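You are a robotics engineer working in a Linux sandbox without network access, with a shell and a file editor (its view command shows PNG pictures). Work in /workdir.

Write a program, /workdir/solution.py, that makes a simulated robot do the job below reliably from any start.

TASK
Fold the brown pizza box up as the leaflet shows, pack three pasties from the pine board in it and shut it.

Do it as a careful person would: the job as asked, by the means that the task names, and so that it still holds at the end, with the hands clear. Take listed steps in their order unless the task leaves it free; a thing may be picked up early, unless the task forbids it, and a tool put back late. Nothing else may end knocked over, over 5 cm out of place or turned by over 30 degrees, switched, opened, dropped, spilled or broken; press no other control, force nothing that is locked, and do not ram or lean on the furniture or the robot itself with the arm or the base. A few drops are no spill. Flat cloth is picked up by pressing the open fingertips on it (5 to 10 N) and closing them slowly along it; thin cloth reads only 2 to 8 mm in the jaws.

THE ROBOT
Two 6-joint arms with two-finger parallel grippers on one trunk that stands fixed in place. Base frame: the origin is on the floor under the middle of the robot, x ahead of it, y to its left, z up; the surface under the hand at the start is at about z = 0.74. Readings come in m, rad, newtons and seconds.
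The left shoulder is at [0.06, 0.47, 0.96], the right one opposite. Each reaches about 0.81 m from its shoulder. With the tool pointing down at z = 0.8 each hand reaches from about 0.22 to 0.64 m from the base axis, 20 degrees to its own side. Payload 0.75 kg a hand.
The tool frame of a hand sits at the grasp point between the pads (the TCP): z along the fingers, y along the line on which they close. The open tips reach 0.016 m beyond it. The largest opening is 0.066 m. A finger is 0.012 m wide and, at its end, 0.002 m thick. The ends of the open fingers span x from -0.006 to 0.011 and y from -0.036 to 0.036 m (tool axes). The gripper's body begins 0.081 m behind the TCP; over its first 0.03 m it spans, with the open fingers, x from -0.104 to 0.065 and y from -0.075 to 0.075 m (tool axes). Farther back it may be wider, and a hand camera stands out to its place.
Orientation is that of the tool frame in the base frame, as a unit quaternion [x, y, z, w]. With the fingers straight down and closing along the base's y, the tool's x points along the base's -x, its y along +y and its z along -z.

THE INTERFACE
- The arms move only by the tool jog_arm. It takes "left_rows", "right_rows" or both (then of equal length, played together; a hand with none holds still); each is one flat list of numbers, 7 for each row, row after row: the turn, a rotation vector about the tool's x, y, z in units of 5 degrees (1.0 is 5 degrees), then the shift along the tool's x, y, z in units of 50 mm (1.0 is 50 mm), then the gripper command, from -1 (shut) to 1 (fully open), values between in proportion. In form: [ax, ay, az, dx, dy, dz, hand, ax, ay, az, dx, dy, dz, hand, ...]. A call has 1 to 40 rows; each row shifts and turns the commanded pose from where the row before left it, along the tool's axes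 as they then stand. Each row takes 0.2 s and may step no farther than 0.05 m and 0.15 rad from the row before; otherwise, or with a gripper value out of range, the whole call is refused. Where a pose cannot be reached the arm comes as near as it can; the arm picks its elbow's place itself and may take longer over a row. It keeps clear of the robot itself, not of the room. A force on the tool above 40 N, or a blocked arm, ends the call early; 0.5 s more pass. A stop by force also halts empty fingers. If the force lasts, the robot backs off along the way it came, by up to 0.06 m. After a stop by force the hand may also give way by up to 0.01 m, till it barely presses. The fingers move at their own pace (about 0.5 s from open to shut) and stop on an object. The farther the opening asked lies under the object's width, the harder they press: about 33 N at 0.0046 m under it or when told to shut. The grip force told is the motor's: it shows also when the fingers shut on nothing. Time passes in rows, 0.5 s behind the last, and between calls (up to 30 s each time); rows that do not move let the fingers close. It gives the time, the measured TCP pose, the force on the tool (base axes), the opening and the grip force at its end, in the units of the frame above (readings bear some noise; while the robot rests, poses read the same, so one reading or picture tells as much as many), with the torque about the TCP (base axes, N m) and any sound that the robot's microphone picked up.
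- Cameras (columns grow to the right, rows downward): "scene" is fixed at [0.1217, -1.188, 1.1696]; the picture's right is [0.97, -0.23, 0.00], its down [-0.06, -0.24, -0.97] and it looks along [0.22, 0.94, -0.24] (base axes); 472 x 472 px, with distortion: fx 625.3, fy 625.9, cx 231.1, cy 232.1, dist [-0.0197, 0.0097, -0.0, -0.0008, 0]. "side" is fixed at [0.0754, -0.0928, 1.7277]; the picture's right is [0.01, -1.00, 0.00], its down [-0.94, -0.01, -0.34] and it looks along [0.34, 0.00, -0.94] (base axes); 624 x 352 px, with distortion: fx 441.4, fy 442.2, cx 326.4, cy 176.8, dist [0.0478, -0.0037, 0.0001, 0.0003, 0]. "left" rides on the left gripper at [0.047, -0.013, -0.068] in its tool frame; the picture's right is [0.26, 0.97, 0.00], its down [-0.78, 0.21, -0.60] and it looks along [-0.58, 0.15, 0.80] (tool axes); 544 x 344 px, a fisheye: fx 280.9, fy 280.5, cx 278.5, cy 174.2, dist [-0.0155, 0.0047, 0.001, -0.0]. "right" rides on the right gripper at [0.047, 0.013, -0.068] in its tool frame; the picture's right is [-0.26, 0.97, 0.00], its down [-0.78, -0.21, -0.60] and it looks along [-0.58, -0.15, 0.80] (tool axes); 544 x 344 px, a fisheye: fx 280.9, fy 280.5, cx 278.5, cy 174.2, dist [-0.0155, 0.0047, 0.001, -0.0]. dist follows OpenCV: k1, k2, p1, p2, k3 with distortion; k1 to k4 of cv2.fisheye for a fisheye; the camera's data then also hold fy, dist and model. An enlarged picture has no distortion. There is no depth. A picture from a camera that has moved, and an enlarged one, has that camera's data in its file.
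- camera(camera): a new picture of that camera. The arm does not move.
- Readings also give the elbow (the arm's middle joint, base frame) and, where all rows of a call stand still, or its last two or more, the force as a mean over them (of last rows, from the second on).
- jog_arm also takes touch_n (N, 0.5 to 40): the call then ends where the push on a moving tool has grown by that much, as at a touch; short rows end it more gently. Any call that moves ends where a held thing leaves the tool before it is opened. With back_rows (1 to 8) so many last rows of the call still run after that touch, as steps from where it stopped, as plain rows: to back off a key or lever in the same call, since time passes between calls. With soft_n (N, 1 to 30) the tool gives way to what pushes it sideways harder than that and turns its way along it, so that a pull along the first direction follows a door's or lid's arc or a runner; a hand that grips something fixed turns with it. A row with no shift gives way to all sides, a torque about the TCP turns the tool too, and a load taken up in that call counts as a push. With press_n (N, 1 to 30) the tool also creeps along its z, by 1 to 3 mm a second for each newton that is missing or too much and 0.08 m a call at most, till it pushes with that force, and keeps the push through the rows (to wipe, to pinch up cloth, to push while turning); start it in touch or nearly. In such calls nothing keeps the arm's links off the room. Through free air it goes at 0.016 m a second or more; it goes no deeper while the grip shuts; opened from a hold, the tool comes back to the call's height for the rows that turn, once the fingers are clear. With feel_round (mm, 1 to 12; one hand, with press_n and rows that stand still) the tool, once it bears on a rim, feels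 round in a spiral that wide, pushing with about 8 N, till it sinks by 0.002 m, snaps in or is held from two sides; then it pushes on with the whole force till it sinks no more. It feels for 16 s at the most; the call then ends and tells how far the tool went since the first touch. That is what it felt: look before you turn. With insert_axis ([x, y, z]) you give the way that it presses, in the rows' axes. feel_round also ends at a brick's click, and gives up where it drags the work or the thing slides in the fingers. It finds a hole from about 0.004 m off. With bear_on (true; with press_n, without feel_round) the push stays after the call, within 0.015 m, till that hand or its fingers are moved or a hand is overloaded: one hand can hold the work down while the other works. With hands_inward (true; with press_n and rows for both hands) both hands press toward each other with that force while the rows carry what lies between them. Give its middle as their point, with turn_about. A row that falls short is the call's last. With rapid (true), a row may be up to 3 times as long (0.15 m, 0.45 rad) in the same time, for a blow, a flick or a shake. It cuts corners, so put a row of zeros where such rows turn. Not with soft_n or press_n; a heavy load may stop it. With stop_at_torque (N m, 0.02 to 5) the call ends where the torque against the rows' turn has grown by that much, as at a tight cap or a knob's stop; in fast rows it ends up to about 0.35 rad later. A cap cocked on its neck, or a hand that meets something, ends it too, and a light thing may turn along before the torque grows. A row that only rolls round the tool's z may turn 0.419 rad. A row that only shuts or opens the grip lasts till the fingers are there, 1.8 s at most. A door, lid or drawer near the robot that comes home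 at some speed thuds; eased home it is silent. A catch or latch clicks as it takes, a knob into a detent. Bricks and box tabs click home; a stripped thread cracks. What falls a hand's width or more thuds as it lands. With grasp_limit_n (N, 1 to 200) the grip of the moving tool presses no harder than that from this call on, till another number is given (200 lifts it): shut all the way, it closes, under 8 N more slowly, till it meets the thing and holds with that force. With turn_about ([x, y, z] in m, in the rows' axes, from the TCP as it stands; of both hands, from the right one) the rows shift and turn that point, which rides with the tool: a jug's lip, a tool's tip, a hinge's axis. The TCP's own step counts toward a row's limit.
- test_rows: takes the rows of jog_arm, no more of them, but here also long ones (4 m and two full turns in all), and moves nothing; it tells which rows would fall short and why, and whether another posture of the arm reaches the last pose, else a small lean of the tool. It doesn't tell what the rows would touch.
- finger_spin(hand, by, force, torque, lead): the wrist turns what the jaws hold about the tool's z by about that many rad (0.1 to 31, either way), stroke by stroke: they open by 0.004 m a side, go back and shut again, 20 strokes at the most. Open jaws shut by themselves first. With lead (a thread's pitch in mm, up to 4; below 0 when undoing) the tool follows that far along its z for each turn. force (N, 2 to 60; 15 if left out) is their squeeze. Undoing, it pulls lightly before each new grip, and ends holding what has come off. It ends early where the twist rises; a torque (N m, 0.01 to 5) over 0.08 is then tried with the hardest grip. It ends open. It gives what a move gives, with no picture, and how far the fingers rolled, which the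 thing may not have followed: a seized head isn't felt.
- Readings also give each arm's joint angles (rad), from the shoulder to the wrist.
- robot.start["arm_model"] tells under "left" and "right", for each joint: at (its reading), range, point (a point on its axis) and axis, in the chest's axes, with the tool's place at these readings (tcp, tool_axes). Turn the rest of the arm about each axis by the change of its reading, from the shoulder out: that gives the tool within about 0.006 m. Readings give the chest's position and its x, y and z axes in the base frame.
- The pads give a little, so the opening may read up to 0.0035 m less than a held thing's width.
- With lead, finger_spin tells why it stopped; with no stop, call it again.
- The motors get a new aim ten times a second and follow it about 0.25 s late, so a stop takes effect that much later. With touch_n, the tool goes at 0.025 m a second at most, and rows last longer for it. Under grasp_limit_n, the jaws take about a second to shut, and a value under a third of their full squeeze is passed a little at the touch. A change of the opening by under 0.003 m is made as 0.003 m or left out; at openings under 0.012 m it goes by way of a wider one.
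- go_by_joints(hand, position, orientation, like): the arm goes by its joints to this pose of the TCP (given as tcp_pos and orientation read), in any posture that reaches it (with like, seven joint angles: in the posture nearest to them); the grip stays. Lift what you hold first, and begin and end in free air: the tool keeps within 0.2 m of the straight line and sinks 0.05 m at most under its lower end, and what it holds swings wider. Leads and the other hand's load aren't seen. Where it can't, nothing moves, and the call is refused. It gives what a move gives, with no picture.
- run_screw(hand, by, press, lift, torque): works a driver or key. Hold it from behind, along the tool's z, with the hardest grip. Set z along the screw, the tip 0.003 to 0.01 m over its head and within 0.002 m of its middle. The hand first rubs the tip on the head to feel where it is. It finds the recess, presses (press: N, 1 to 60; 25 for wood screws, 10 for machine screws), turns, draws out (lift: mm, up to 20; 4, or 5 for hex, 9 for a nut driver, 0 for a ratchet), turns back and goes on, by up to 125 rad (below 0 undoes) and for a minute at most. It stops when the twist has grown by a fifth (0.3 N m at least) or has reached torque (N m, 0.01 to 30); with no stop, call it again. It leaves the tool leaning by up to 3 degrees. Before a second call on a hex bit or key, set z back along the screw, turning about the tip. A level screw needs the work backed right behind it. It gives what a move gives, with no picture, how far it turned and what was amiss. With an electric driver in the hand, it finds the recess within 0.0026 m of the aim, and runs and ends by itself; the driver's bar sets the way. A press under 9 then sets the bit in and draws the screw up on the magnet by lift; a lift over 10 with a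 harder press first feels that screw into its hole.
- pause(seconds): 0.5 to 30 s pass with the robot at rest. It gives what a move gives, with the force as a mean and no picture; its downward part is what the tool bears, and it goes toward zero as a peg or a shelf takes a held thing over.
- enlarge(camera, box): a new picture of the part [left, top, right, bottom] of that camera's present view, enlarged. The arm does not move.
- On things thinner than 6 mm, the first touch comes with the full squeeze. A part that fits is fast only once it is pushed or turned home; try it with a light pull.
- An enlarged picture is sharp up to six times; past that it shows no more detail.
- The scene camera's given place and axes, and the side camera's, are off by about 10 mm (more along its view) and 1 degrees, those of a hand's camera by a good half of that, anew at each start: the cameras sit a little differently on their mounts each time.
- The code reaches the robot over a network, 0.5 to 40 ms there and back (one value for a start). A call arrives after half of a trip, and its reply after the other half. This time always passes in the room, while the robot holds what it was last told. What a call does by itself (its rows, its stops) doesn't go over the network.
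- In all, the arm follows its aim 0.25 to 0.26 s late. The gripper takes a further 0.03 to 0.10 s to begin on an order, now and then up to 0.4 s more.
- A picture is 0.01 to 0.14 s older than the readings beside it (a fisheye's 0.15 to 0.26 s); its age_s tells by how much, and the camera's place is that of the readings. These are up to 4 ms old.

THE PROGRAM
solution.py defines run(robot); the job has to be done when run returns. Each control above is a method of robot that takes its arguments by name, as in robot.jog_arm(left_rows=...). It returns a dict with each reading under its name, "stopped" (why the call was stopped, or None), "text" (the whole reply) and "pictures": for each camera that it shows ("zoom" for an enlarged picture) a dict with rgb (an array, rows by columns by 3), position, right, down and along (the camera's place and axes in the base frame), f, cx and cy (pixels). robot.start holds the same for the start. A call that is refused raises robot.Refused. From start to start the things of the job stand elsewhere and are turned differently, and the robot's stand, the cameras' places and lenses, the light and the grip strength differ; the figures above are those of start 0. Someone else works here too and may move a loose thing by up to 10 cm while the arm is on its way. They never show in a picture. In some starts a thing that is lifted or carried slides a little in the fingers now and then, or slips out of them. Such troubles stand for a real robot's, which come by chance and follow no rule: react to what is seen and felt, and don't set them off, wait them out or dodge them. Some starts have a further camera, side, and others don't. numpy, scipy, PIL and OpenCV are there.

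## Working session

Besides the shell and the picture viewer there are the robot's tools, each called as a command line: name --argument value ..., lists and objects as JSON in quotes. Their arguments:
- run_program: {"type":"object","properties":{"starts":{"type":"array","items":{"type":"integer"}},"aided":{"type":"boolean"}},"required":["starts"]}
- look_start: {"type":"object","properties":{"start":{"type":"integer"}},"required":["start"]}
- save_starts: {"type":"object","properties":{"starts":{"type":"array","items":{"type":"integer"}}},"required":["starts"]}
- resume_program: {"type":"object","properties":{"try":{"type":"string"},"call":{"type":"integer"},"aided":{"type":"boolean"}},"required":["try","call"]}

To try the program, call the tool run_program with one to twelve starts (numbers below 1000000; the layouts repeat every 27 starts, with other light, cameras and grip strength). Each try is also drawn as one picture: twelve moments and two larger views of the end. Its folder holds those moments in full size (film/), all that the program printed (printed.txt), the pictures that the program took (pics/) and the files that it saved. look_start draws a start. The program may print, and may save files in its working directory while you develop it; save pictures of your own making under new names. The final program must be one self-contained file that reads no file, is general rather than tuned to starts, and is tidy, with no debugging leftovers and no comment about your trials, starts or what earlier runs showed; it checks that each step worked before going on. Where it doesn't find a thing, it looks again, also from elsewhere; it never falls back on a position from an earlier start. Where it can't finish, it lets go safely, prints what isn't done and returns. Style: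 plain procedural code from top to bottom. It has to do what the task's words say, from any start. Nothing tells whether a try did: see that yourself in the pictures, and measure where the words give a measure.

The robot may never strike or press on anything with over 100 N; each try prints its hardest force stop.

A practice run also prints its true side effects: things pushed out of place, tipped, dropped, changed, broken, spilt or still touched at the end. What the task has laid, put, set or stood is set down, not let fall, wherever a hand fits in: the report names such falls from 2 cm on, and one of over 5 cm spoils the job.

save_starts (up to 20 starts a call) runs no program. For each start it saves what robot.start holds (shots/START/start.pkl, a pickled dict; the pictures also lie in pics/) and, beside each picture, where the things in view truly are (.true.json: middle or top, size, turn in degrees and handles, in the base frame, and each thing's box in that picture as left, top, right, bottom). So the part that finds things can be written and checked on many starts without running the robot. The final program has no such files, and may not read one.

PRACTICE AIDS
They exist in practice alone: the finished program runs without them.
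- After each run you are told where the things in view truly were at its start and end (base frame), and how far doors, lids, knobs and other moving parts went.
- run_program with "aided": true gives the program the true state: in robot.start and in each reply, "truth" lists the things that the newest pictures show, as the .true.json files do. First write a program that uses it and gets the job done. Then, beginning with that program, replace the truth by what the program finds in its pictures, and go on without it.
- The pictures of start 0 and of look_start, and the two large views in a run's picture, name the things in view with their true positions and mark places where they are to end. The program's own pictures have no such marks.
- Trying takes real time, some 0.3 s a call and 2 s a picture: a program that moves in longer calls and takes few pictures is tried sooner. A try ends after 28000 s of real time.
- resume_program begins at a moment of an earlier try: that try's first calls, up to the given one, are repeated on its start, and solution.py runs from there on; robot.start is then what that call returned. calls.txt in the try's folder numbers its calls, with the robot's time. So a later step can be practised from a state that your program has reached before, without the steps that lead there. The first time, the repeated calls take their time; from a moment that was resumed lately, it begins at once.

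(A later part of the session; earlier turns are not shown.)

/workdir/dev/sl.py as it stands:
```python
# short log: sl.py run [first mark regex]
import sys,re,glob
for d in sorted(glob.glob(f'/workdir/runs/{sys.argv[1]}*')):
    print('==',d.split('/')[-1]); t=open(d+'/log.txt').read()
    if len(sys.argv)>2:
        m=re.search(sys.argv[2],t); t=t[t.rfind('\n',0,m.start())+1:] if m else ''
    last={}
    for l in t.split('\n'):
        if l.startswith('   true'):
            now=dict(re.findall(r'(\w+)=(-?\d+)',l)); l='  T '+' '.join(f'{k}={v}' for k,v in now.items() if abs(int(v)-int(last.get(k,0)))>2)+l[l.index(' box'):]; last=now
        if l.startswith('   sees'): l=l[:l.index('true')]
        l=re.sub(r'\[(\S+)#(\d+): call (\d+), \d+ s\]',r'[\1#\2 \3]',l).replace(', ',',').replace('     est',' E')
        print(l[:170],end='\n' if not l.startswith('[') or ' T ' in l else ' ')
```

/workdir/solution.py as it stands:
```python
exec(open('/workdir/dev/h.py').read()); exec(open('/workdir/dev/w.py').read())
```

run_program --starts '[1,5,6,7]' --aided true

```text
start 1: the program ran to its end; ended at 662 s after 334 calls; force stops 0; side effects: none; picture: runs/065_start1/film.png
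truly, at the start (base frame, m): brown pizza box middle [0.329, -0.002, 0.741], turned -23.0 degrees; pasty middle [0.537, -0.321, 0.764], turned -74.0 degrees; brown pizza box inside top [0.33, -0.001, 0.743], turned -23.0 degrees; pasty middle [0.381, -0.356, 0.764], turned -71.0 degrees; pasty middle [0.459, -0.338, 0.764], turned -82.0 degrees; brown pizza box left side middle [0.223, 0.044, 0.741], turned to 0.0 degrees (shut 90.0, open 0.0); brown pizza box front wall middle [0.281, -0.113, 0.741], turned to -0.0 degrees (shut 90.0, open 0.0); brown pizza box wall top middle [0.27, -0.138, 0.741], turned to -0.0 degrees (shut 90.0, open 0.0); brown pizza box left front ear middle [0.175, -0.069, 0.741], turned to -0.0 degrees (shut 90.0, open 0.0); brown pizza box inner wall middle [0.26, -0.163, 0.741], turned to 0.0 degrees (shut 90.0, open 0.0); brown pizza box right side middle [0.435, -0.048, 0.741], turned to 0.0 degrees (shut 90.0, open 0.0); brown pizza box back wall middle [0.377, 0.109, 0.741], turned to -0.0 degrees (shut 90.0, open 0.0); brown pizza box left back ear middle [0.271, 0.154, 0.741], turned to 0.0 degrees (shut 90.0, open 0.0); brown pizza box right front ear middle [0.387, -0.16, 0.741], turned to -0.0 degrees (shut 90.0, open 0.0); brown pizza box right back ear middle [0.483, 0.062, 0.741], turned to 0.0 degrees (shut 90.0, open 0.0); pine board middle [0.459, -0.338, 0.746], turned -77.0 degrees
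truly, at the end (base frame, m): brown pizza box middle [0.377, -0.05, 0.741], turned 0.0 degrees; pasty middle [0.341, -0.071, 0.755], turned -85.0 degrees; brown pizza box inside top [0.377, -0.048, 0.743], turned 0.0 degrees; pasty middle [0.408, -0.073, 0.755], turned -86.0 degrees; pasty middle [0.374, 0.009, 0.755], turned 177.0 degrees; brown pizza box wall top middle [0.376, -0.143, 0.79], turned to 88.4 degrees (shut 90.0, open 0.0); brown pizza box lid flap middle [0.376, -0.135, 0.771], turned to 87.8 degrees (shut 90.0, open 0.0); brown pizza box front wall middle [0.376, -0.146, 0.766], turned to 89.4 degrees (shut 90.0, open 0.0); brown pizza box inner wall middle [0.376, -0.139, 0.766], turned to 90.8 degrees (shut 90.0, open 0.0); brown pizza box left front ear middle [0.314, -0.143, 0.766], turned to 89.6 degrees (shut 90.0, open 0.0); brown pizza box right front ear middle [0.439, -0.143, 0.766], turned to 89.6 degrees (shut 90.0, open 0.0); brown pizza box lid middle [0.377, -0.043, 0.79], turned to 91.8 degrees (shut 90.0, open 0.0); brown pizza box left lid wing middle [0.292, -0.046, 0.771], turned to 95.7 degrees (shut 90.0, open 0.0); brown pizza box left side middle [0.285, -0.049, 0.766], turned to 89.1 degrees (shut 90.0, open 0.0); brown pizza box right lid wing middle [0.462, -0.047, 0.771], turned to 95.6 degrees (shut 90.0, open 0.0); brown pizza box right side middle [0.469, -0.05, 0.766], turned to 89.1 degrees (shut 90.0, open 0.0)
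truly, parts that move: brown pizza box left side turns from 90 (shut) to 0 (open) degrees: 0 at the start, 0 to 144.5 on the way, 89.1 at the end; brown pizza box front wall turns from 90 (shut) to 0 (open) degrees: -0 at the start, -0 to 90.5 on the way, 89.4 at the end; brown pizza box wall top turns from 90 (shut) to 0 (open) degrees: -0 at the start, -0.2 to 96.3 on the way, 88.4 at the end; brown pizza box left front ear turns from 90 (shut) to 0 (open) degrees: -0 at the start, -23.2 to 155.9 on the way, 89.6 at the end; brown pizza box inner wall turns from 90 (shut) to 0 (open) degrees: 0 at the start, -0.2 to 111.3 on the way, 90.8 at the end; brown pizza box right side turns from 90 (shut) to 0 (open) degrees: 0 at the start, 0 to 141.8 on the way, 89.1 at the end; brown pizza box back wall turns from 90 (shut) to 0 (open) degrees: -0 at the start, -0.6 to 90.5 on the way, 87.8 at the end; brown pizza box left back ear turns from 90 (shut) to 0 (open) degrees: 0 at the start, -23.1 to 168.9 on the way, 89.4 at the end
The box is folded, packed and shut.
[end: call 334, 662 s]
   true fr=89 ri=88 in=91 ba=88 li=92 fl=88 ne=89 nfe=90 nbe=89 nw=96 fa=89 ffe=90 fbe=89 fw=96 box 377,-50,0 est 378.6,-48.0,0.1

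start 5: the program ran to its end; ended at 679 s after 343 calls; force stops 0; side effects: none; picture: runs/065_start5/film.png
truly, at the start (base frame, m): brown pizza box middle [0.423, 0.028, 0.741], turned 24.0 degrees; pasty middle [0.372, -0.309, 0.764], turned -108.0 degrees; brown pizza box inside top [0.422, 0.03, 0.743], turned 24.0 degrees; pasty middle [0.445, -0.341, 0.764], turned -119.0 degrees; pasty middle [0.519, -0.373, 0.764], turned -111.0 degrees; pine board middle [0.445, -0.341, 0.746], turned -114.0 degrees; brown pizza box left front ear middle [0.366, -0.13, 0.741], turned to -0.0 degrees (shut 90.0, open 0.0); brown pizza box inner wall middle [0.493, -0.132, 0.741], turned to 0.0 degrees (shut 90.0, open 0.0); brown pizza box wall top middle [0.482, -0.107, 0.741], turned to -0.0 degrees (shut 90.0, open 0.0); brown pizza box left side middle [0.317, -0.018, 0.741], turned to 0.0 degrees (shut 90.0, open 0.0); brown pizza box front wall middle [0.471, -0.082, 0.741], turned to -0.0 degrees (shut 90.0, open 0.0); brown pizza box left back ear middle [0.269, 0.092, 0.741], turned to 0.0 degrees (shut 90.0, open 0.0); brown pizza box back wall middle [0.374, 0.139, 0.741], turned to -0.0 degrees (shut 90.0, open 0.0); brown pizza box left lid wing middle [0.23, 0.206, 0.741], turned to 0.0 degrees (shut 90.0, open 0.0); brown pizza box right front ear middle [0.577, -0.038, 0.741], turned to -0.0 degrees (shut 90.0, open 0.0); brown pizza box lid middle [0.328, 0.245, 0.741], turned to 0.0 degrees (shut 90.0, open 0.0)
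truly, at the end (base frame, m): brown pizza box middle [0.377, -0.063, 0.741], turned -2.0 degrees; pasty middle [0.344, -0.087, 0.755], turned -92.0 degrees; brown pizza box inside top [0.377, -0.061, 0.743], turned -2.0 degrees; pasty middle [0.408, -0.09, 0.755], turned -93.0 degrees; pasty middle [0.377, -0.005, 0.755], turned 179.0 degrees; brown pizza box wall top middle [0.374, -0.157, 0.79], turned to 83.1 degrees (shut 90.0, open 0.0); brown pizza box lid flap middle [0.374, -0.148, 0.769], turned to 86.8 degrees (shut 90.0, open 0.0); brown pizza box front wall middle [0.374, -0.16, 0.766], turned to 89.4 degrees (shut 90.0, open 0.0); brown pizza box inner wall middle [0.374, -0.153, 0.767], turned to 96.0 degrees (shut 90.0, open 0.0); brown pizza box left front ear middle [0.311, -0.155, 0.766], turned to 89.6 degrees (shut 90.0, open 0.0); brown pizza box right front ear middle [0.436, -0.158, 0.766], turned to 89.6 degrees (shut 90.0, open 0.0); brown pizza box lid middle [0.377, -0.056, 0.789], turned to 92.9 degrees (shut 90.0, open 0.0); brown pizza box left lid wing middle [0.291, -0.057, 0.77], turned to 94.1 degrees (shut 90.0, open 0.0); brown pizza box left side middle [0.285, -0.06, 0.766], turned to 89.2 degrees (shut 90.0, open 0.0); brown pizza box right lid wing middle [0.462, -0.062, 0.77], turned to 95.2 degrees (shut 90.0, open 0.0); brown pizza box right side middle [0.468, -0.066, 0.766], turned to 89.2 degrees (shut 90.0, open 0.0)
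truly, parts that move: brown pizza box left front ear turns from 90 (shut) to 0 (open) degrees: -0 at the start, -22.5 to 155.9 on the way, 89.6 at the end; brown pizza box inner wall turns from 90 (shut) to 0 (open) degrees: 0 at the start, 0 to 119.1 on the way, 96 at the end; brown pizza box wall top turns from 90 (shut) to 0 (open) degrees: -0 at the start, -0 to 89 on the way, 83.1 at the end; brown pizza box left side turns from 90 (shut) to 0 (open) degrees: 0 at the start, 0 to 144.9 on the way, 89.2 at the end; brown pizza box front wall turns from 90 (shut) to 0 (open) degrees: -0 at the start, -0 to 90.6 on the way, 89.4 at the end; brown pizza box left back ear turns from 90 (shut) to 0 (open) degrees: 0 at the start, -24.2 to 168.4 on the way, 89.5 at the end; brown pizza box back wall turns from 90 (shut) to 0 (open) degrees: -0 at the start, -0.3 to 90.5 on the way, 87.4 at the end; brown pizza box left lid wing turns from 90 (shut) to 0 (open) degrees: 0 at the start, -0.2 to 169.8 on the way, 94.1 at the end
The box is folded, packed and shut.
[end: call 343, 679 s]
   true fr=89 ri=83 in=96 ba=87 li=93 fl=87 ne=89 nfe=90 nbe=90 nw=94 fa=89 ffe=90 fbe=90 fw=95 box 377,-63,-2 est 376.9,-61.2,-1.5

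start 6: the program ran to its end; ended at 692 s after 340 calls; force stops 0; side effects: none; picture: runs/065_start6/film.png
truly, at the start (base frame, m): brown pizza box middle [0.399, 0.026, 0.741], turned -18.0 degrees; pasty middle [0.357, -0.295, 0.764], turned -86.0 degrees; brown pizza box inside top [0.399, 0.028, 0.743], turned -18.0 degrees; pasty middle [0.516, -0.301, 0.764], turned -89.0 degrees; pasty middle [0.436, -0.298, 0.764], turned -97.0 degrees; pine board middle [0.436, -0.298, 0.746], turned -92.0 degrees; brown pizza box inner wall middle [0.344, -0.14, 0.741], turned to 0.0 degrees (shut 90.0, open 0.0); brown pizza box left side middle [0.289, 0.063, 0.741], turned to 0.0 degrees (shut 90.0, open 0.0); brown pizza box left front ear middle [0.251, -0.054, 0.741], turned to -0.0 degrees (shut 90.0, open 0.0); brown pizza box wall top middle [0.352, -0.114, 0.741], turned to -0.0 degrees (shut 90.0, open 0.0); brown pizza box front wall middle [0.361, -0.088, 0.741], turned to -0.0 degrees (shut 90.0, open 0.0); brown pizza box right front ear middle [0.47, -0.126, 0.741], turned to -0.0 degrees (shut 90.0, open 0.0); brown pizza box left back ear middle [0.327, 0.177, 0.741], turned to 0.0 degrees (shut 90.0, open 0.0); brown pizza box back wall middle [0.437, 0.141, 0.741], turned to -0.0 degrees (shut 90.0, open 0.0); brown pizza box right side middle [0.509, -0.01, 0.741], turned to 0.0 degrees (shut 90.0, open 0.0); brown pizza box right back ear middle [0.546, 0.104, 0.741], turned to 0.0 degrees (shut 90.0, open 0.0)
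truly, at the end (base frame, m): brown pizza box middle [0.374, -0.059, 0.741], turned -1.0 degrees; pasty middle [0.341, -0.082, 0.755], turned -91.0 degrees; brown pizza box inside top [0.374, -0.057, 0.743], turned -1.0 degrees; pasty middle [0.407, -0.085, 0.755], turned -93.0 degrees; pasty middle [0.37, -0.002, 0.755], turned 179.0 degrees; brown pizza box wall top middle [0.373, -0.152, 0.79], turned to 89.6 degrees (shut 90.0, open 0.0); brown pizza box front wall middle [0.373, -0.156, 0.766], turned to 89.4 degrees (shut 90.0, open 0.0); brown pizza box lid flap middle [0.373, -0.144, 0.768], turned to 86.7 degrees (shut 90.0, open 0.0); brown pizza box inner wall middle [0.373, -0.149, 0.766], turned to 89.6 degrees (shut 90.0, open 0.0); brown pizza box left front ear middle [0.31, -0.151, 0.766], turned to 89.6 degrees (shut 90.0, open 0.0); brown pizza box lid middle [0.374, -0.052, 0.789], turned to 93.0 degrees (shut 90.0, open 0.0); brown pizza box left lid wing middle [0.289, -0.054, 0.77], turned to 95.9 degrees (shut 90.0, open 0.0); brown pizza box left side middle [0.282, -0.058, 0.766], turned to 89.3 degrees (shut 90.0, open 0.0); pine board middle [0.434, -0.298, 0.746], turned -92.0 degrees; brown pizza box right lid wing middle [0.459, -0.056, 0.77], turned to 96.1 degrees (shut 90.0, open 0.0); brown pizza box right side middle [0.466, -0.06, 0.766], turned to 89.3 degrees (shut 90.0, open 0.0)
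truly, parts that move: brown pizza box inner wall turns from 90 (shut) to 0 (open) degrees: 0 at the start, -0.2 to 110.5 on the way, 89.6 at the end; brown pizza box left side turns from 90 (shut) to 0 (open) degrees: 0 at the start, 0 to 146.8 on the way, 89.3 at the end; brown pizza box left front ear turns from 90 (shut) to 0 (open) degrees: -0 at the start, -27.9 to 151.9 on the way, 89.6 at the end; brown pizza box wall top turns from 90 (shut) to 0 (open) degrees: -0 at the start, -0.3 to 97.2 on the way, 89.6 at the end; brown pizza box front wall turns from 90 (shut) to 0 (open) degrees: -0 at the start, -0 to 90.5 on the way, 89.4 at the end; brown pizza box right front ear turns from 90 (shut) to 0 (open) degrees: -0 at the start, -11.2 to 164.3 on the way, 89.6 at the end; brown pizza box left back ear turns from 90 (shut) to 0 (open) degrees: 0 at the start, -28 to 167.8 on the way, 89.4 at the end; brown pizza box back wall turns from 90 (shut) to 0 (open) degrees: -0 at the start, -0.3 to 90.5 on the way, 87.4 at the end
The box is folded, packed and shut.
[end: call 340, 692 s]
   true fr=89 ri=90 in=90 ba=87 li=93 fl=87 ne=89 nfe=90 nbe=89 nw=96 fa=89 ffe=90 fbe=89 fw=96 box 374,-59,-1 est 379.8,-60.9,-0.3

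start 7: the program ran to its end; ended at 664 s after 339 calls; force stops 0; side effects: none; picture: runs/065_start7/film.png
truly, at the start (base frame, m): brown pizza box middle [0.361, 0.013, 0.741], turned -22.0 degrees; pasty middle [0.44, -0.384, 0.764], turned -108.0 degrees; brown pizza box inside top [0.362, 0.015, 0.743], turned -22.0 degrees; pasty middle [0.365, -0.354, 0.764], turned -116.0 degrees; pasty middle [0.291, -0.325, 0.764], turned -105.0 degrees; pine board middle [0.365, -0.354, 0.746], turned -111.0 degrees; brown pizza box left side middle [0.254, 0.056, 0.741], turned to 0.0 degrees (shut 90.0, open 0.0); brown pizza box left front ear middle [0.209, -0.058, 0.741], turned to -0.0 degrees (shut 90.0, open 0.0); brown pizza box front wall middle [0.317, -0.099, 0.741], turned to -0.0 degrees (shut 90.0, open 0.0); brown pizza box wall top middle [0.307, -0.124, 0.741], turned to -0.0 degrees (shut 90.0, open 0.0); brown pizza box inner wall middle [0.297, -0.149, 0.741], turned to 0.0 degrees (shut 90.0, open 0.0); brown pizza box left back ear middle [0.298, 0.168, 0.741], turned to 0.0 degrees (shut 90.0, open 0.0); brown pizza box back wall middle [0.406, 0.126, 0.741], turned to -0.0 degrees (shut 90.0, open 0.0); brown pizza box right front ear middle [0.423, -0.143, 0.741], turned to -0.0 degrees (shut 90.0, open 0.0); brown pizza box right side middle [0.469, -0.029, 0.741], turned to 0.0 degrees (shut 90.0, open 0.0); brown pizza box right back ear middle [0.513, 0.083, 0.741], turned to 0.0 degrees (shut 90.0, open 0.0)
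truly, at the end (base frame, m): brown pizza box middle [0.381, -0.052, 0.741], turned 0.0 degrees; pasty middle [0.346, -0.073, 0.755], turned -90.0 degrees; brown pizza box inside top [0.381, -0.05, 0.743], turned 0.0 degrees; pasty middle [0.413, -0.073, 0.755], turned -91.0 degrees; pasty middle [0.382, 0.005, 0.755], turned 180.0 degrees; brown pizza box wall top middle [0.381, -0.145, 0.79], turned to 89.5 degrees (shut 90.0, open 0.0); brown pizza box lid flap middle [0.381, -0.137, 0.77], turned to 87.1 degrees (shut 90.0, open 0.0); brown pizza box front wall middle [0.381, -0.149, 0.766], turned to 89.4 degrees (shut 90.0, open 0.0); brown pizza box inner wall middle [0.381, -0.142, 0.766], turned to 89.7 degrees (shut 90.0, open 0.0); brown pizza box left front ear middle [0.318, -0.145, 0.766], turned to 89.6 degrees (shut 90.0, open 0.0); brown pizza box right front ear middle [0.444, -0.146, 0.766], turned to 89.6 degrees (shut 90.0, open 0.0); brown pizza box lid middle [0.381, -0.045, 0.79], turned to 92.4 degrees (shut 90.0, open 0.0); brown pizza box left lid wing middle [0.296, -0.048, 0.771], turned to 95.2 degrees (shut 90.0, open 0.0); brown pizza box left side middle [0.289, -0.052, 0.766], turned to 89.2 degrees (shut 90.0, open 0.0); brown pizza box right lid wing middle [0.466, -0.048, 0.771], turned to 95.7 degrees (shut 90.0, open 0.0); brown pizza box right side middle [0.473, -0.052, 0.766], turned to 89.2 degrees (shut 90.0, open 0.0)
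truly, parts that move: brown pizza box left side turns from 90 (shut) to 0 (open) degrees: 0 at the start, 0 to 149.7 on the way, 89.2 at the end; brown pizza box left front ear turns from 90 (shut) to 0 (open) degrees: -0 at the start, -39.9 to 151.9 on the way, 89.6 at the end; brown pizza box front wall turns from 90 (shut) to 0 (open) degrees: -0 at the start, -0 to 90.6 on the way, 89.4 at the end; brown pizza box wall top turns from 90 (shut) to 0 (open) degrees: -0 at the start, -0 to 97.8 on the way, 89.5 at the end; brown pizza box inner wall turns from 90 (shut) to 0 (open) degrees: 0 at the start, 0 to 113.1 on the way, 89.7 at the end; brown pizza box left back ear turns from 90 (shut) to 0 (open) degrees: 0 at the start, -40.5 to 168.8 on the way, 89.4 at the end; brown pizza box back wall turns from 90 (shut) to 0 (open) degrees: -0 at the start, -0 to 90.5 on the way, 87.4 at the end; brown pizza box right front ear turns from 90 (shut) to 0 (open) degrees: -0 at the start, -14.4 to 159.1 on the way, 89.6 at the end
The box is folded, packed and shut.
[end: call 339, 664 s]
   true fr=89 ri=90 in=90 ba=87 li=92 fl=87 ne=89 nfe=90 nbe=89 nw=95 fa=89 ffe=90 fbe=89 fw=96 box 381,-52,0 est 379.8,-55.3,-0.3
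```

```bash
cd /workdir; cp -r src dev/src_065; python dev/sl.py 065_start1; python dev/sl.py 065_start5
```

```text
== 065_start1
[survey#0 0]   T  box 329,-2,-23 est 330.4,-1.5,-23.7
 E 15  [(174,4),(115,3),(186,1),(259,3),(162,14),(210,8),(132,1),(200,0),(141,6),(213,5)]
[fold_sides#1 15]   T  box 379,18,-15 est 381.0,20.3,-15.3
 E 21  [(233,1),(169,3)]
  T  box 414,23,-8 est 415.7,25.6,-8.3
 E 27  [(239,2),(174,4)]
  T  box 438,15,0 est 439.8,17.1,-0.1
 E 33  [(232,3),(175,5)]
   slid 33 box 438,15,0 est 439.8,17.1,-0.1 []
[prise_wall-1#2 33]   T ne=22 box 441,13,0 est 443.1,15.1,-0.1
 E 47  near=20 [(183,8),(246,2),(184,10),(245,2)]
   slid 47 box 441,13,0 est 443.1,15.1,-0.1 []
[sweep_wall-19#3 47]   T ne=85 nfe=-9 nbe=-9 box 442,12,0 est 444.0,14.1,0.1
 E 57  near=87 near back ear=-10 near front ear=-11 [(197,9),(246,2),(139,60),(200,50)]
  T  box 393,21,1 est 394.2,21.8,0.6
 E 65  [(208,15),(251,1)]
[prise_wall1#4 65]   T fa=21 box 380,16,5 est 381.4,17.9,4.6
 E 79  far=20 [(198,4),(245,0),(198,3),(245,0)]
  T  box 391,15,0 est 392.7,17.4,0.3
 E 87  [(204,15),(244,2)]
[sweep_wall19#5 87]   T fa=84 box 390,16,1 est 391.9,18.0,1.0
 E 97  far=85 far back ear=-4 far front ear=-3 [(208,15),(245,2),(183,30),(225,24)]
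[fold_ears#6 97] [sweep_ear1-1#7 97]   T ffe=86 box 389,16,1 est 391.7,17.8,0.9
 E 107  far front ear=84 [(189,15),(234,2),(182,36),(224,16)]
[sweep_ear11#8 107]   T fbe=85 box 393,16,1 est 394.8,17.7,1.3
 E 117  far back ear=89 [(186,15),(235,1),(177,30),(230,3)]
  T  box 408,18,0 est 410.4,19.8,0.3
 E 125  [(187,17),(239,2)]
[sweep_ear-1-1#9 125]   T nfe=84 box 407,18,0 est 408.7,19.8,0.1
 E 135  near front ear=83 [(161,5),(258,3),(159,27),(233,23)]
[sweep_ear-11#10 135]   T nbe=89 box 407,19,1 est 408.6,20.9,1.1
 E 145  near back ear=89 [(171,0),(246,0),(159,21),(246,0)]
[fold_front#11 145] [close_front#12 145]   !! 155 stopped in row 30 (right hand): the held thing left the tool; the commanded pose is now the measured one
[lock_front#13 156]   !! 166 heard: click,click
  T fr=90 ri=80 in=99 ne=89 nfe=90 fa=89 ffe=90 box 407,24,2 est 411.3,25.3,2.3
 E 171  front=89 inner=90 rim=90 [(156,5),(193,0),(218,23),(155,87),(83,63),(188,26),(86,43),(163,72),(133,5),(155,51)]
[press_rim#14 171]   T ri=88 in=91 box 406,23,2 est 411.0,24.1,2.2
 E 177  front=90 inner=90 rim=90 [(155,9),(218,5),(158,41),(214,14)]
[fold_back#15 177] [raise_lid#16 177]   T ba=37 box 410,23,2 est 408.1,24.9,1.4
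 E 190  back=36 [(179,2),(79,16),(182,2),(80,16)]
[fold_wings_and_flap#17 190] [roll_wing-1#18 190]   T li=-3 nw=124 box 409,23,2 est 406.7,25.3,1.6
 E 199  near wing=70 [(196,1),(92,15)]
[roll_wing1#19 199]   T fw=69 box 407,24,3 est 405.2,26.6,2.6
 E 208  far wing=69 [(197,0),(84,13)]
[squeeze_wing-1#20 208]   T ba=35 nw=172 box 407,24,3 est 405.7,27.2,2.3
 E 216  near wing=97 [(190,2),(100,4)]
[squeeze_wing1#21 216]   T fw=172 box 407,24,4 est 405.6,26.5,3.0
 E 224  far wing=96 [(191,2),(97,5)]
[bend_flap#22 224]   T fl=63 nw=96 fw=96 box 408,24,3 est 406.4,28.3,2.6
 E 233  flap=63 [(216,0),(89,2)]
[pack#23 233]   T  box 377,-58,1 est 376.8,-53.6,0.4
 E 241  [(209,0),(114,4)]
   sees 243 [] 
[carry_pasty#24 243]    sees 245 [(384,-353,108,94,44,1435),(457,-335,99,91,39,1345),(527,-321,106,93,23,1446)] 
   sees 247 [(385,-357,102,88,47,2400),(457,-353,113,58,37,1278),(533,-324,105,87,34,2252)] 
   felt 251 13.5 [-0.2,-0.1,5.3] [   3.9 -302.9   14.1]
   felt 259 5.0 [-2.3,-1.7,5.7] [-33.3 -24.9   4. ]
  T  box 377,-58,1 est 377.1,-53.5,0.3
 E 263  [(212,1),(104,3)]
   sees 265 [(346,-79,97,85,42,2776)] 
[carry_pasty#25 265]    sees 267 [(455,-337,102,93,37,1314),(525,-323,108,93,22,1401)] 
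   sees 269 [(421,-344,102,86,44,2076),(536,-340,113,54,29,1107)] 
   sees 271 [(397,-351,95,89,42,2056),(535,-339,110,57,29,1260)] 
   sees 273 [(396,-352,92,87,46,2070),(537,-344,105,45,31,1064)] 
   felt 276 15.0 [0.3,0.1,5.4] [  16.3 -295.9   14.8]
   felt 286 2.0 [-1.9,-2.5,7.2] [ 33.2 -25.2   4.5]
  T  box 379,-58,1 est 378.8,-53.0,0.6
 E 290  [(219,0),(116,2)]
   sees 292 [(346,-82,97,84,42,2751),(409,-82,97,85,44,2877)] 
[carry_pasty#26 292]    sees 294 [(525,-321,105,93,24,1424)] 
   sees 296 [(538,-320,107,90,46,3066)] 
   felt 300 13.5 [-3.3,-1.0,5.3] [ 157.5 -265.4   15.2]
   felt 310 2.0 [-2.2,-4.1,5.4] [ 0.5 53.6  4.4]
  T  box 379,-59,1 est 378.8,-52.9,0.6
 E 314  [(207,0),(111,3)]
   sees 316 [(346,-79,97,86,42,2850),(376,0,179,89,47,3222),(409,-80,96,88,44,3012)] 
[shut#27 317] [lead_lid#28 317]   T ba=90 li=59 fbe=90 box 379,-53,1 est 379.6,-51.4,1.3
 E 323  back=84 flap=60 lid=66 [(145,42),(232,0),(231,0)]
[tuck_flap#29 324]   T li=92 fl=88 box 377,-50,0 est 378.4,-48.1,0.2
 E 330  back=85 flap=60 lid=89 [(186,1),(191,0),(192,1)]
  T  box 377,-50,0 est 378.6,-48.0,0.1
 E 334  back=83 flap=88 lid=93 [(206,1),(206,1),(200,4),(123,45),(130,58),(130,58),(131,73)]
The box is folded,packed and shut.
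[end: call 334,662 s]   T  box 377,-50,0 est 378.6,-48.0,0.1
[(341,-71,755,-85,0),(408,-73,755,-86,0),(374,9,755,177,0)] 
== 065_start5
[survey#0 0]   T  box 423,28,24 est 424.8,30.7,23.7
 E 15  [(164,0),(158,0),(168,5),(195,15),(164,2),(212,2),(161,13),(196,2),(154,9),(178,1)]
[fold_sides#1 15]   T  box 442,13,8 est 444.3,14.9,7.8
 E 21  [(227,1),(175,6)]
  T  box 445,19,0 est 446.4,21.2,-0.3
 E 27  [(247,3),(175,4)]
   slid 27 box 445,19,0 est 446.4,21.2,-0.3 []
[prise_wall-1#2 27]   T  box 447,17,-1 est 449.1,18.8,-0.7
 E 41  near=-1 [(180,5),(261,1),(180,7),(263,0)]
  T  box 436,19,-1 est 438.1,20.6,-0.8
 E 47  [(253,2),(171,4)]
   slid 47 box 436,19,-1 est 438.1,20.6,-0.8 []
[prise_wall-1#3 47]   T ne=22 box 439,17,-1 est 440.9,19.7,-0.5
 E 61  near=21 [(173,7),(253,1),(171,6),(255,1)]
   slid 61 box 439,17,-1 est 440.9,19.7,-0.5 []
[sweep_wall-19#4 61]   T ne=86 nfe=-7 nbe=-10 box 440,17,0 est 441.0,19.0,-0.2
 E 71  near=87 near back ear=-10 near front ear=-9 [(212,12),(255,4),(140,56),(220,40)]
  T  box 393,21,0 est 393.9,22.9,0.2
 E 79  [(201,19),(264,3)]
[prise_wall1#5 79]   T fa=20 box 383,16,5 est 384.0,18.5,4.8
 E 93  far=19 [(199,9),(219,24),(198,9),(219,24)]
  T  box 394,19,1 est 394.7,20.3,0.9
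 E 101  [(195,15),(257,3)]
[sweep_wall19#6 101]   T fa=83 box 393,20,1 est 394.6,21.8,1.5
 E 111  far=84 far back ear=-3 far front ear=-2 [(204,10),(237,2),(178,25),(223,28)]
[fold_ears#7 111] [sweep_ear1-1#8 111]   T ffe=83 box 394,20,2 est 394.9,21.7,1.7
 E 121  far front ear=84 [(183,10),(238,0),(177,30),(225,18)]
[sweep_ear11#9 121]   T fbe=87 box 393,20,2 est 394.4,21.7,1.6
 E 131  far back ear=89 [(187,8),(235,2),(175,22),(228,7)]
  T  box 408,18,0 est 409.2,19.9,0.1
 E 139  [(185,9),(242,3)]
[sweep_ear-1-1#10 139]   T nfe=83 box 409,19,0 est 410.7,20.3,0.2
 E 149  near front ear=83 [(165,4),(260,3),(164,30),(241,20)]
[sweep_ear-11#11 149]   T nbe=89 box 409,19,0 est 410.9,20.4,0.5
 E 159  near back ear=89 [(158,7),(232,0),(155,28),(232,0)]
[fold_front#12 159] [close_front#13 159]   !! 169 stopped in row 30 (right hand): the held thing left the tool; the commanded pose is now the measured one
[lock_front#14 170]   !! 176 heard: click,click
  T fr=90 ri=77 in=102 ne=89 nfe=90 fa=89 ffe=90 box 413,18,1 est 416.4,19.2,1.2
 E 181  front=90 inner=90 rim=90 [(152,8),(246,0),(199,48),(216,28),(73,72),(213,31),(87,38),(380,66),(126,7),(171,63)]
[press_rim#15 181]   T ri=83 in=96 box 413,17,1 est 416.7,18.9,1.2
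 E 187  front=90 inner=90 rim=90 [(151,2),(229,0),(143,37),(211,13)]
[fold_back#16 187]   T  box 400,18,0 est 403.7,19.5,-0.0
 E 195  [(157,5),(225,5)]
[raise_lid#17 195]   T ba=36 box 405,16,-1 est 403.6,18.5,-1.4
 E 208  back=36 [(190,3),(70,7),(191,4),(70,7)]
[fold_wings_and_flap#18 208] [roll_wing-1#19 208]   T li=-4 nw=125 box 405,16,-1 est 404.2,18.7,-1.7
 E 217  near wing=69 [(189,1),(84,7)]
[roll_wing1#20 217]   T fw=128 box 405,17,-1 est 404.4,19.7,-1.2
 E 226  far wing=69 [(180,2),(83,3)]
[squeeze_wing-1#21 226]   T ba=34 nw=170 box 405,19,-1 est 405.9,22.3,-1.7
 E 234  near wing=95 [(197,0),(107,4)]
[squeeze_wing1#22 234]   T fw=172 box 405,19,-1 est 407.0,23.0,-1.1
 E 242  far wing=96 [(194,2),(110,3)]
[bend_flap#23 242]   T fl=63 nw=95 fw=96 box 407,21,-1 est 408.6,25.3,-1.1
 E 251  flap=62 [(222,2),(111,2)]
[pack#24 251]   T  box 380,-60,0 est 381.5,-54.8,-0.5
 E 259  [(196,1),(114,5)]
   sees 261 [] 
[carry_pasty#25 261]    sees 263 [(375,-308,72,94,45,3291),(448,-339,62,95,49,3564),(519,-370,71,95,45,3307)] 
   sees 265 [(374,-308,72,91,46,3217),(445,-337,65,93,46,2783),(519,-370,65,95,48,3474)] 
   felt 269 13.5 [-3.6,-2.5,11.3] [  -5.7 -251.3   14.4]
   felt 276 6.5 [0.1,-0.1,5.3] [-32.  -24.6   7.9]
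  T  box 380,-60,0 est 381.4,-54.6,-0.5
 E 280  [(195,2),(114,6)]
   sees 282 [(351,-83,91,89,41,2891)] 
[carry_pasty#26 282]    sees 284 [(448,-339,62,95,48,3505),(519,-370,70,96,46,3438)] 
   sees 286 [(446,-339,63,91,47,3307),(520,-369,76,94,48,2605)] 
   felt 290 13.5 [-1.4,-0.5,8.4] [  67.1 -282.6   15.2]
   felt 298 5.0 [-3.7,-3.3,6.1] [ 32.3 -26.    7.5]
  T  box 380,-60,0 est 381.7,-54.3,-0.4
 E 302  [(198,6),(122,4)]
   sees 304 [(352,-83,90,86,42,2916),(413,-84,90,88,45,3080)] 
[carry_pasty#27 304]    sees 306 [(519,-370,70,95,45,3323)] 
   sees 308 [(519,-372,69,92,47,3309)] 
   felt 312 13.5 [0.4,0.3,5.5] [ 141.4 -315.    16.2]
   felt 319 6.5 [-1.3,-1.2,5.3] [ 0.3 54.3  8.1]
  T  box 380,-60,0 est 381.9,-54.2,-0.4
 E 323  [(194,4),(114,3)]
   sees 325 [(352,-82,90,87,42,2918),(383,-1,1,89,50,3447),(413,-84,89,90,44,3093)] 
[shut#28 326] [lead_lid#29 326]   T ba=90 li=54 fbe=90 box 380,-62,0 est 381.1,-58.3,-0.1
 E 332  back=85 flap=59 lid=59 [(112,95),(137,108),(131,3)]
[tuck_flap#30 333]   T ba=87 li=93 fl=87 box 377,-63,-2 est 377.1,-61.1,-1.2
 E 339  back=83 flap=88 lid=93 [(201,1),(197,0),(206,10)]
  T  box 377,-63,-2 est 376.9,-61.2,-1.5
 E 343  back=83 flap=88 lid=93 [(215,1),(215,1),(212,0),(143,50),(140,49),(142,51),(141,66)]
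The box is folded,packed and shut.
[end: call 343,679 s]   T  box 377,-63,-2 est 376.9,-61.2,-1.5
[(344,-87,755,-92,0),(408,-90,755,-93,0),(377,-5,755,179,0)] 
```

View /workdir/runs/065_start5/film.png

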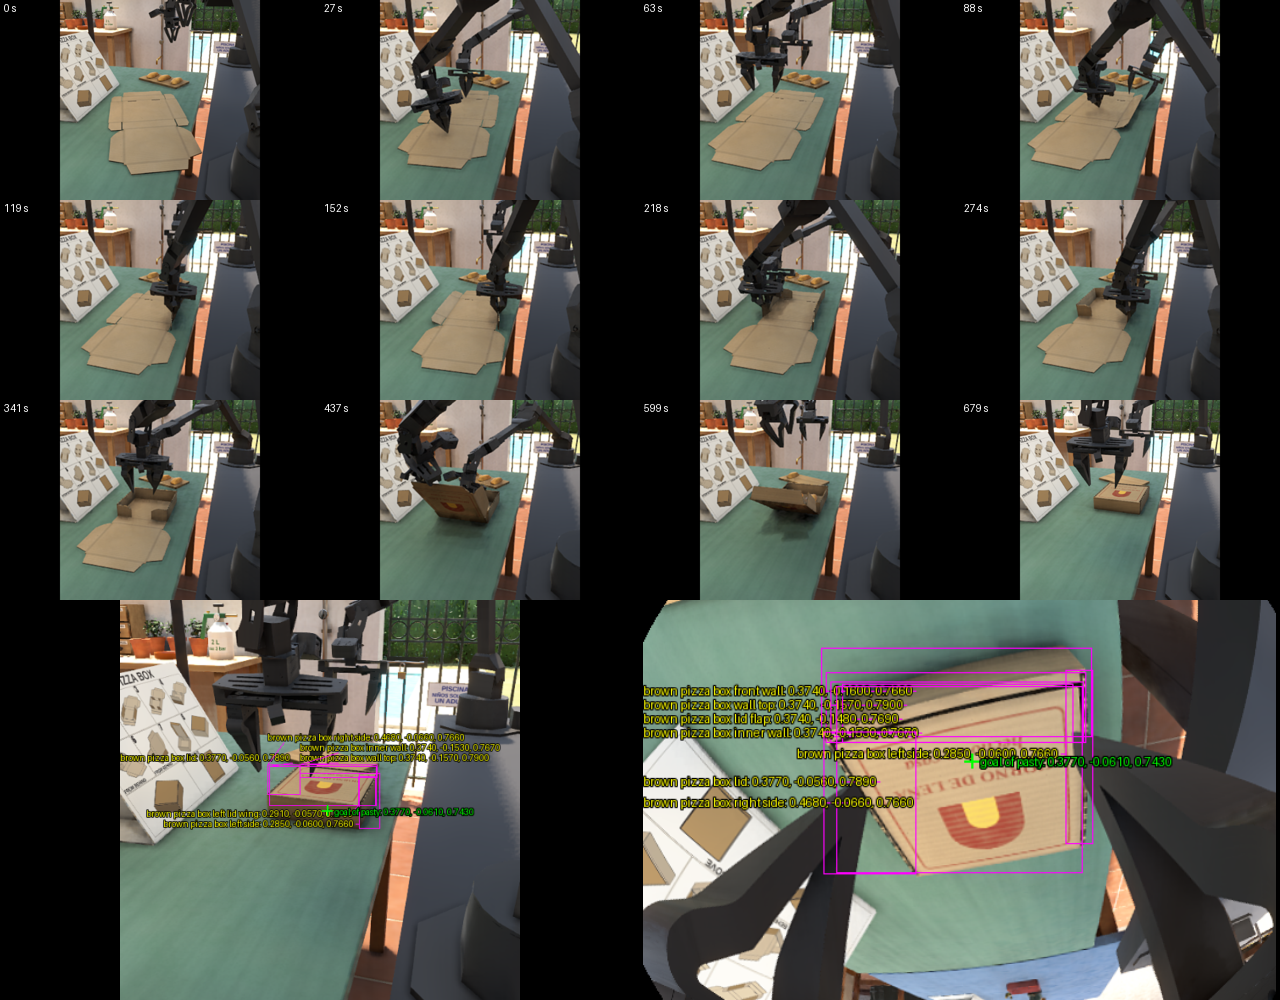

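```bash
cd /workdir; cat src/[a-y]_*.py > solution.py; python -c "import ast;ast.parse(open('solution.py').read())"; wc solution.py; python dev/sl.py 065_start6 | grep -v '^  T  box' | cut -c1-150; python dev/sl.py 065_start7 | grep -v '^  T  box' | cut -c1-150
```

```text
 1356  8489 64279 solution.py
== 065_start6
[survey#0 0]   T  box 399,26,-18 est 406.6,26.2,-18.3
 E 15  [(183,3),(85,0),(184,6),(281,1),(163,1),(265,2),(130,2),(244,0),(134,28),(244,1)]
[fold_sides#1 15]   T  box 427,22,-6 est 434.3,22.0,-6.0
 E 21  [(237,4),(161,8)]
 E 27  [(230,4),(170,8)]
   slid 27 box 436,17,-1 est 444.3,17.0,-0.7 []
[prise_wall-1#2 27]   T ne=22 box 441,13,-1 est 448.1,13.7,-1.0
 E 41  near=21 [(169,13),(246,1),(171,18),(251,0)]
 E 47  [(234,2),(166,9)]
   slid 47 box 431,24,0 est 438.6,24.6,0.0 []
[sweep_wall-19#3 47]   T ne=87 nfe=-13 nbe=-13 box 433,23,0 est 439.9,22.9,0.2
 E 57  near=88 near back ear=-13 near front ear=-13 [(205,11),(262,3),(131,59),(203,50)]
 E 65  [(191,16),(250,0)]
[prise_wall1#4 65]   T fa=21 box 378,17,5 est 384.7,17.7,4.6
 E 79  far=19 [(198,21),(248,1),(200,21),(248,1)]
 E 87  [(198,23),(253,5)]
[sweep_wall19#5 87]   T fa=83 box 385,18,1 est 391.0,17.6,0.8
 E 97  far=84 far back ear=-2 far front ear=-2 [(204,22),(240,3),(176,39),(222,28)]
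[fold_ears#6 97] [sweep_ear1-1#7 97]   T ffe=86 box 383,18,1 est 389.8,18.0,0.7
 E 107  far front ear=85 [(191,17),(245,2),(189,38),(238,16)]
[sweep_ear11#8 107]   T fbe=87 box 381,18,1 est 387.1,17.6,0.9
 E 117  far back ear=89 [(187,17),(241,1),(177,27),(235,4)]
 E 125  [(179,18),(236,2)]
[sweep_ear-1-1#9 125]   T nfe=81 box 402,20,0 est 409.8,19.6,0.4
 E 135  near front ear=83 [(166,4),(251,3),(164,32),(230,23)]
[sweep_ear-11#10 135]   T nbe=88 box 404,20,1 est 411.2,20.0,0.8
 E 145  near back ear=89 [(165,8),(250,0),(145,28),(250,0)]
[fold_front#11 145] [close_front#12 145]   !! 155 stopped in row 30 (right hand): the held thing left the tool; the commanded pose is now the measured
[lock_front#13 156]   !! 162 heard: click,click
  T fr=90 ri=80 in=99 nfe=90 fa=89 ffe=90 box 407,21,1 est 415.1,20.3,1.8
 E 167  front=89 inner=90 rim=90 [(158,9),(224,0),(196,39),(208,14),(86,61),(205,12),(109,22),(332,29),(128,9),(156,50)]
[press_rim#14 167]   T ri=90 in=89 box 407,21,2 est 415.3,20.4,1.7
 E 173  front=90 inner=90 rim=90 [(158,4),(219,0),(155,34),(209,12)]
[fold_back#15 173]   T  box 395,19,0 est 402.4,18.9,-0.0
 E 181  [(158,2),(234,0)]
[raise_lid#16 181]   T ba=37 box 396,17,-1 est 400.8,17.6,-1.5
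 E 194  back=36 [(182,1),(105,5),(184,1),(103,5)]
[fold_wings_and_flap#17 194] [roll_wing-1#18 194]   T nw=126 box 397,18,-1 est 400.6,19.8,-1.7
 E 203  near wing=69 [(186,1),(104,3)]
[roll_wing1#19 203]   T li=-4 fw=128 box 398,21,0 est 402.1,22.8,-0.9
 E 212  far wing=68 [(187,0),(102,3)]
[squeeze_wing-1#20 212]   T nw=172 box 397,21,-1 est 403.7,24.0,-1.4
 E 220  near wing=96 [(186,1),(112,3)]
[squeeze_wing1#21 220]   T fw=172 box 398,23,-1 est 405.1,26.6,-0.9
 E 228  far wing=96 [(183,1),(114,2)]
[bend_flap#22 228]   T fl=62 nw=96 fw=96 box 399,23,-1 est 405.8,27.5,-1.1
 E 237  flap=62 [(202,0),(109,2)]
[pack#23 237]   T  box 371,-58,0 est 378.6,-53.6,0.2
 E 245  [(136,35),(122,5)]
   sees 247 [] 
[carry_pasty#24 247]    sees 249 [(365,-295,93,93,45,3285),(444,-296,84,94,47,3510),(520,-300,92,95,44,3136)] 
   sees 251 [(364,-294,94,92,46,3278),(443,-295,89,93,49,2601),(522,-305,75,86,57,3327)] 
   felt 255 13.5 [-0.2,-0.4,6.9] [ -15.8 -240.2   14.6]
   felt 263 5.0 [-0.9,-1.2,6.7] [-32.4 -25.8   6.9]
 E 267  [(134,34),(123,3)]
   sees 269 [(349,-81,92,87,43,2927)] 
[carry_pasty#25 269]    sees 271 [(444,-297,84,94,48,3494),(521,-300,93,95,44,3147)] 
   sees 273 [(444,-296,84,92,47,3289),(521,-299,98,94,48,2265)] 
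   felt 276 15.0 [-3.0,-2.9,6.9] [  63.4 -242.7   15.4]
   felt 283 6.5 [-1.7,-2.4,7.2] [ 33.  -24.4   7.1]
 E 287  [(129,44),(122,7)]
   sees 289 [(350,-80,92,87,43,2925),(412,-81,91,88,44,3075)] 
[carry_pasty#26 289]    sees 291 [(520,-300,93,95,44,3240)] 
   sees 293 [(522,-301,91,93,46,3300)] 
   felt 297 13.5 [0.5,-1.2,7.6] [ 143.2 -246.2   15.3]
   felt 304 6.5 [-3.3,-3.5,5.8] [-1.1 52.8  7.8]
 E 308  [(131,47),(127,3)]
   sees 310 [(350,-81,92,87,43,2909),(375,-2,2,89,50,3442),(412,-81,91,87,44,3060)] 
[shut#27 311] [lead_lid#28 311]   T ba=90 li=61 fbe=90 box 374,-53,0 est 380.1,-52.7,0.7
 E 317  back=87 flap=60 lid=64 [(149,47),(254,0),(255,0)]
[tuck_flap#29 318]   T li=93 fl=87 box 374,-53,0 est 379.8,-54.1,0.4
 E 324  back=86 flap=56 lid=88 [(193,1),(215,1),(218,1)]
[tuck_flap#30 325]   T  box 374,-57,-1 est 378.9,-57.2,0.0
 E 330  back=85 flap=60 lid=88 [(196,2),(197,3),(203,3)]
[tuck_flap#31 331]   T  box 374,-59,-1 est 380.2,-60.3,-0.1
 E 336  back=86 flap=60 lid=90 [(203,1),(230,1),(225,0)]
 E 340  back=87 flap=59 lid=87 [(213,0),(235,0),(238,0),(139,48),(141,56),(141,54),(138,69)]
The box is folded,packed and shut.
[end: call 340,692 s]   T  box 374,-59,-1 est 379.8,-60.9,-0.3
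[(341,-82,755,-91,0),(407,-85,755,-93,0),(370,-2,755,179,0)] 
== 065_start7
[survey#0 0]   T  box 361,13,-22 est 362.8,11.2,-22.2
 E 15  [(187,0),(147,0),(190,2),(281,0),(166,11),(246,1),(141,1),(239,3),(135,17),(241,2)]
[fold_sides#1 15]   T  box 400,25,-13 est 402.0,23.4,-13.3
 E 21  [(245,2),(176,3)]
 E 27  [(249,2),(180,4)]
 E 33  [(247,2),(181,4)]
   slid 33 box 436,22,-1 est 437.5,19.3,-1.6 []
[prise_wall-1#2 33]   T ne=22 box 440,18,-1 est 441.3,16.2,-1.9
 E 47  near=21 [(190,5),(252,3),(189,7),(252,3)]
   slid 47 box 440,18,-1 est 441.3,16.2,-1.9 []
[sweep_wall-19#3 47]   T ne=88 nfe=-19 nbe=-19 box 440,18,-1 est 441.5,15.8,-1.6
 E 57  near=89 near back ear=-19 near front ear=-19 [(219,3),(268,3),(144,56),(212,50)]
 E 65  [(219,2),(266,1)]
[prise_wall1#4 65]   T fa=6 box 383,19,3 est 384.0,17.4,2.3
 E 79  far=6 [(216,3),(260,2),(216,3),(261,4)]
[prise_wall1#5 79]   T fa=25 box 372,16,5 est 372.3,14.1,4.9
 E 93  far=23 [(216,5),(263,0),(217,5),(263,0)]
 E 101  [(217,3),(263,2)]
[sweep_wall19#6 101]   T fa=84 box 392,23,1 est 392.7,21.0,1.2
 E 111  far=85 far back ear=-3 far front ear=-2 [(220,3),(252,2),(189,19),(235,24)]
[fold_ears#7 111] [sweep_ear1-1#8 111]   T ffe=84 box 392,23,1 est 392.3,21.2,1.1
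 E 121  far front ear=83 [(199,3),(259,2),(192,25),(242,20)]
[sweep_ear11#9 121]   T fbe=88 box 391,23,2 est 392.1,21.1,1.3
 E 131  far back ear=89 [(203,6),(250,0),(190,20),(244,4)]
 E 139  [(200,5),(254,1)]
[sweep_ear-1-1#10 139]   T nfe=81 box 406,21,0 est 407.6,19.3,0.0
 E 149  near front ear=83 [(171,4),(249,0),(168,26),(241,22)]
[sweep_ear-11#11 149]   T nbe=89 box 408,22,1 est 409.1,20.0,0.5
 E 159  near back ear=89 [(177,7),(240,0),(167,29),(243,0)]
[fold_front#12 159] [close_front#13 159] [lock_front#14 169]   !! 175 heard: click,click
  T fr=90 ri=80 in=100 nfe=90 fa=89 ffe=90 box 408,24,1 est 410.0,21.2,0.9
 E 180  front=88 inner=90 rim=90 [(165,5),(244,0),(205,30),(219,21),(96,62),(218,20),(98,52),(276,69),(138,5),(167,65)]
[press_rim#15 180]   T ri=90 in=90 box 408,24,1 est 410.1,21.0,0.8
 E 186  front=89 inner=90 rim=90 [(165,7),(238,0),(152,31),(221,19)]
[fold_back#16 186] [raise_lid#17 186]   T ba=37 box 410,22,0 est 408.9,20.5,-0.6
 E 199  back=37 [(197,2),(71,2),(196,2),(70,2)]
[fold_wings_and_flap#18 199] [roll_wing-1#19 199]   T nw=68 box 410,21,0 est 409.5,19.6,-0.7
 E 208  near wing=69 [(207,0),(79,3)]
[roll_wing1#20 208]   T fw=128 box 409,21,1 est 409.0,20.8,-0.0
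 E 217  far wing=68 [(197,1),(92,3)]
[squeeze_wing-1#21 217]   T ba=34 nw=172 box 408,21,0 est 409.4,20.5,-0.3
 E 225  near wing=96 [(210,0),(113,3)]
[squeeze_wing1#22 225]   T fw=172 box 408,21,1 est 409.2,21.3,0.2
 E 233  far wing=96 [(211,2),(124,4)]
[bend_flap#23 233]   T fl=65 nw=96 fw=96 box 408,20,1 est 409.1,20.7,0.3
 E 242  flap=63 [(226,2),(122,3)]
[pack#24 242]   T  box 381,-57,0 est 381.4,-55.6,-0.2
 E 250  [(225,1),(129,5)]
   sees 252 [] 
[carry_pasty#25 252]    sees 254 [(290,-326,75,93,46,3287),(366,-357,64,94,44,3244),(440,-386,72,94,48,3487)] 
   sees 256 [(290,-328,73,91,45,3107),(358,-361,53,79,46,2540),(438,-384,67,94,48,3449)] 
   felt 261 12.0 [-0.4,-1.6,10.7] [ -94.4 -273.4   13.5]
   felt 269 5.0 [-0.9,-0.9,5.7] [-34.9 -26.5   5.5]
 E 273  [(222,0),(130,6)]
   sees 275 [(349,-81,91,84,41,2839)] 
[carry_pasty#26 275]    sees 277 [(364,-357,64,94,44,3278),(438,-385,72,93,48,3438)] 
   sees 279 [(364,-356,64,91,45,3179),(438,-384,77,93,48,2551)] 
   felt 283 13.5 [-1.6,-0.4,8.0] [ -21.6 -302.5   14. ]
   felt 292 3.5 [-1.3,-2.2,5.9] [ 32.4 -25.9   6. ]
 E 296  [(221,1),(139,4)]
   sees 298 [(349,-81,91,87,41,2814),(413,-79,91,87,43,2979)] 
[carry_pasty#27 298]    sees 300 [(437,-384,72,94,48,3435)] 
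   sees 302 [(437,-387,71,91,45,3147)] 
   felt 306 13.5 [-2.9,-1.0,7.6] [  54.3 -331.2   14.5]
   felt 314 5.0 [-1.1,-1.6,7.2] [-0.7 54.   6.2]
 E 318  [(217,0),(124,5)]
   sees 320 [(349,-80,91,86,41,2819),(384,-3,2,89,51,3438),(414,-79,92,87,44,3017)] 
[shut#28 321] [lead_lid#29 321]   T ba=90 li=67 box 382,-54,1 est 381.3,-56.6,0.1
 E 328  back=90 flap=61 lid=67 [(167,35),(251,0),(248,0)]
[tuck_flap#30 329]   T ba=87 li=92 fl=87 box 381,-52,0 est 380.1,-54.4,-0.5
 E 335  back=88 flap=58 lid=88 [(207,1),(227,0),(229,0)]
 E 339  back=88 flap=59 lid=88 [(208,0),(241,0),(247,0),(134,49),(137,55),(137,55),(136,70)]
The box is folded,packed and shut.
[end: call 339,664 s]   T  box 381,-52,0 est 379.8,-55.3,-0.3
[(346,-73,755,-90,0),(413,-73,755,-91,0),(382,5,755,180,0)] 
```

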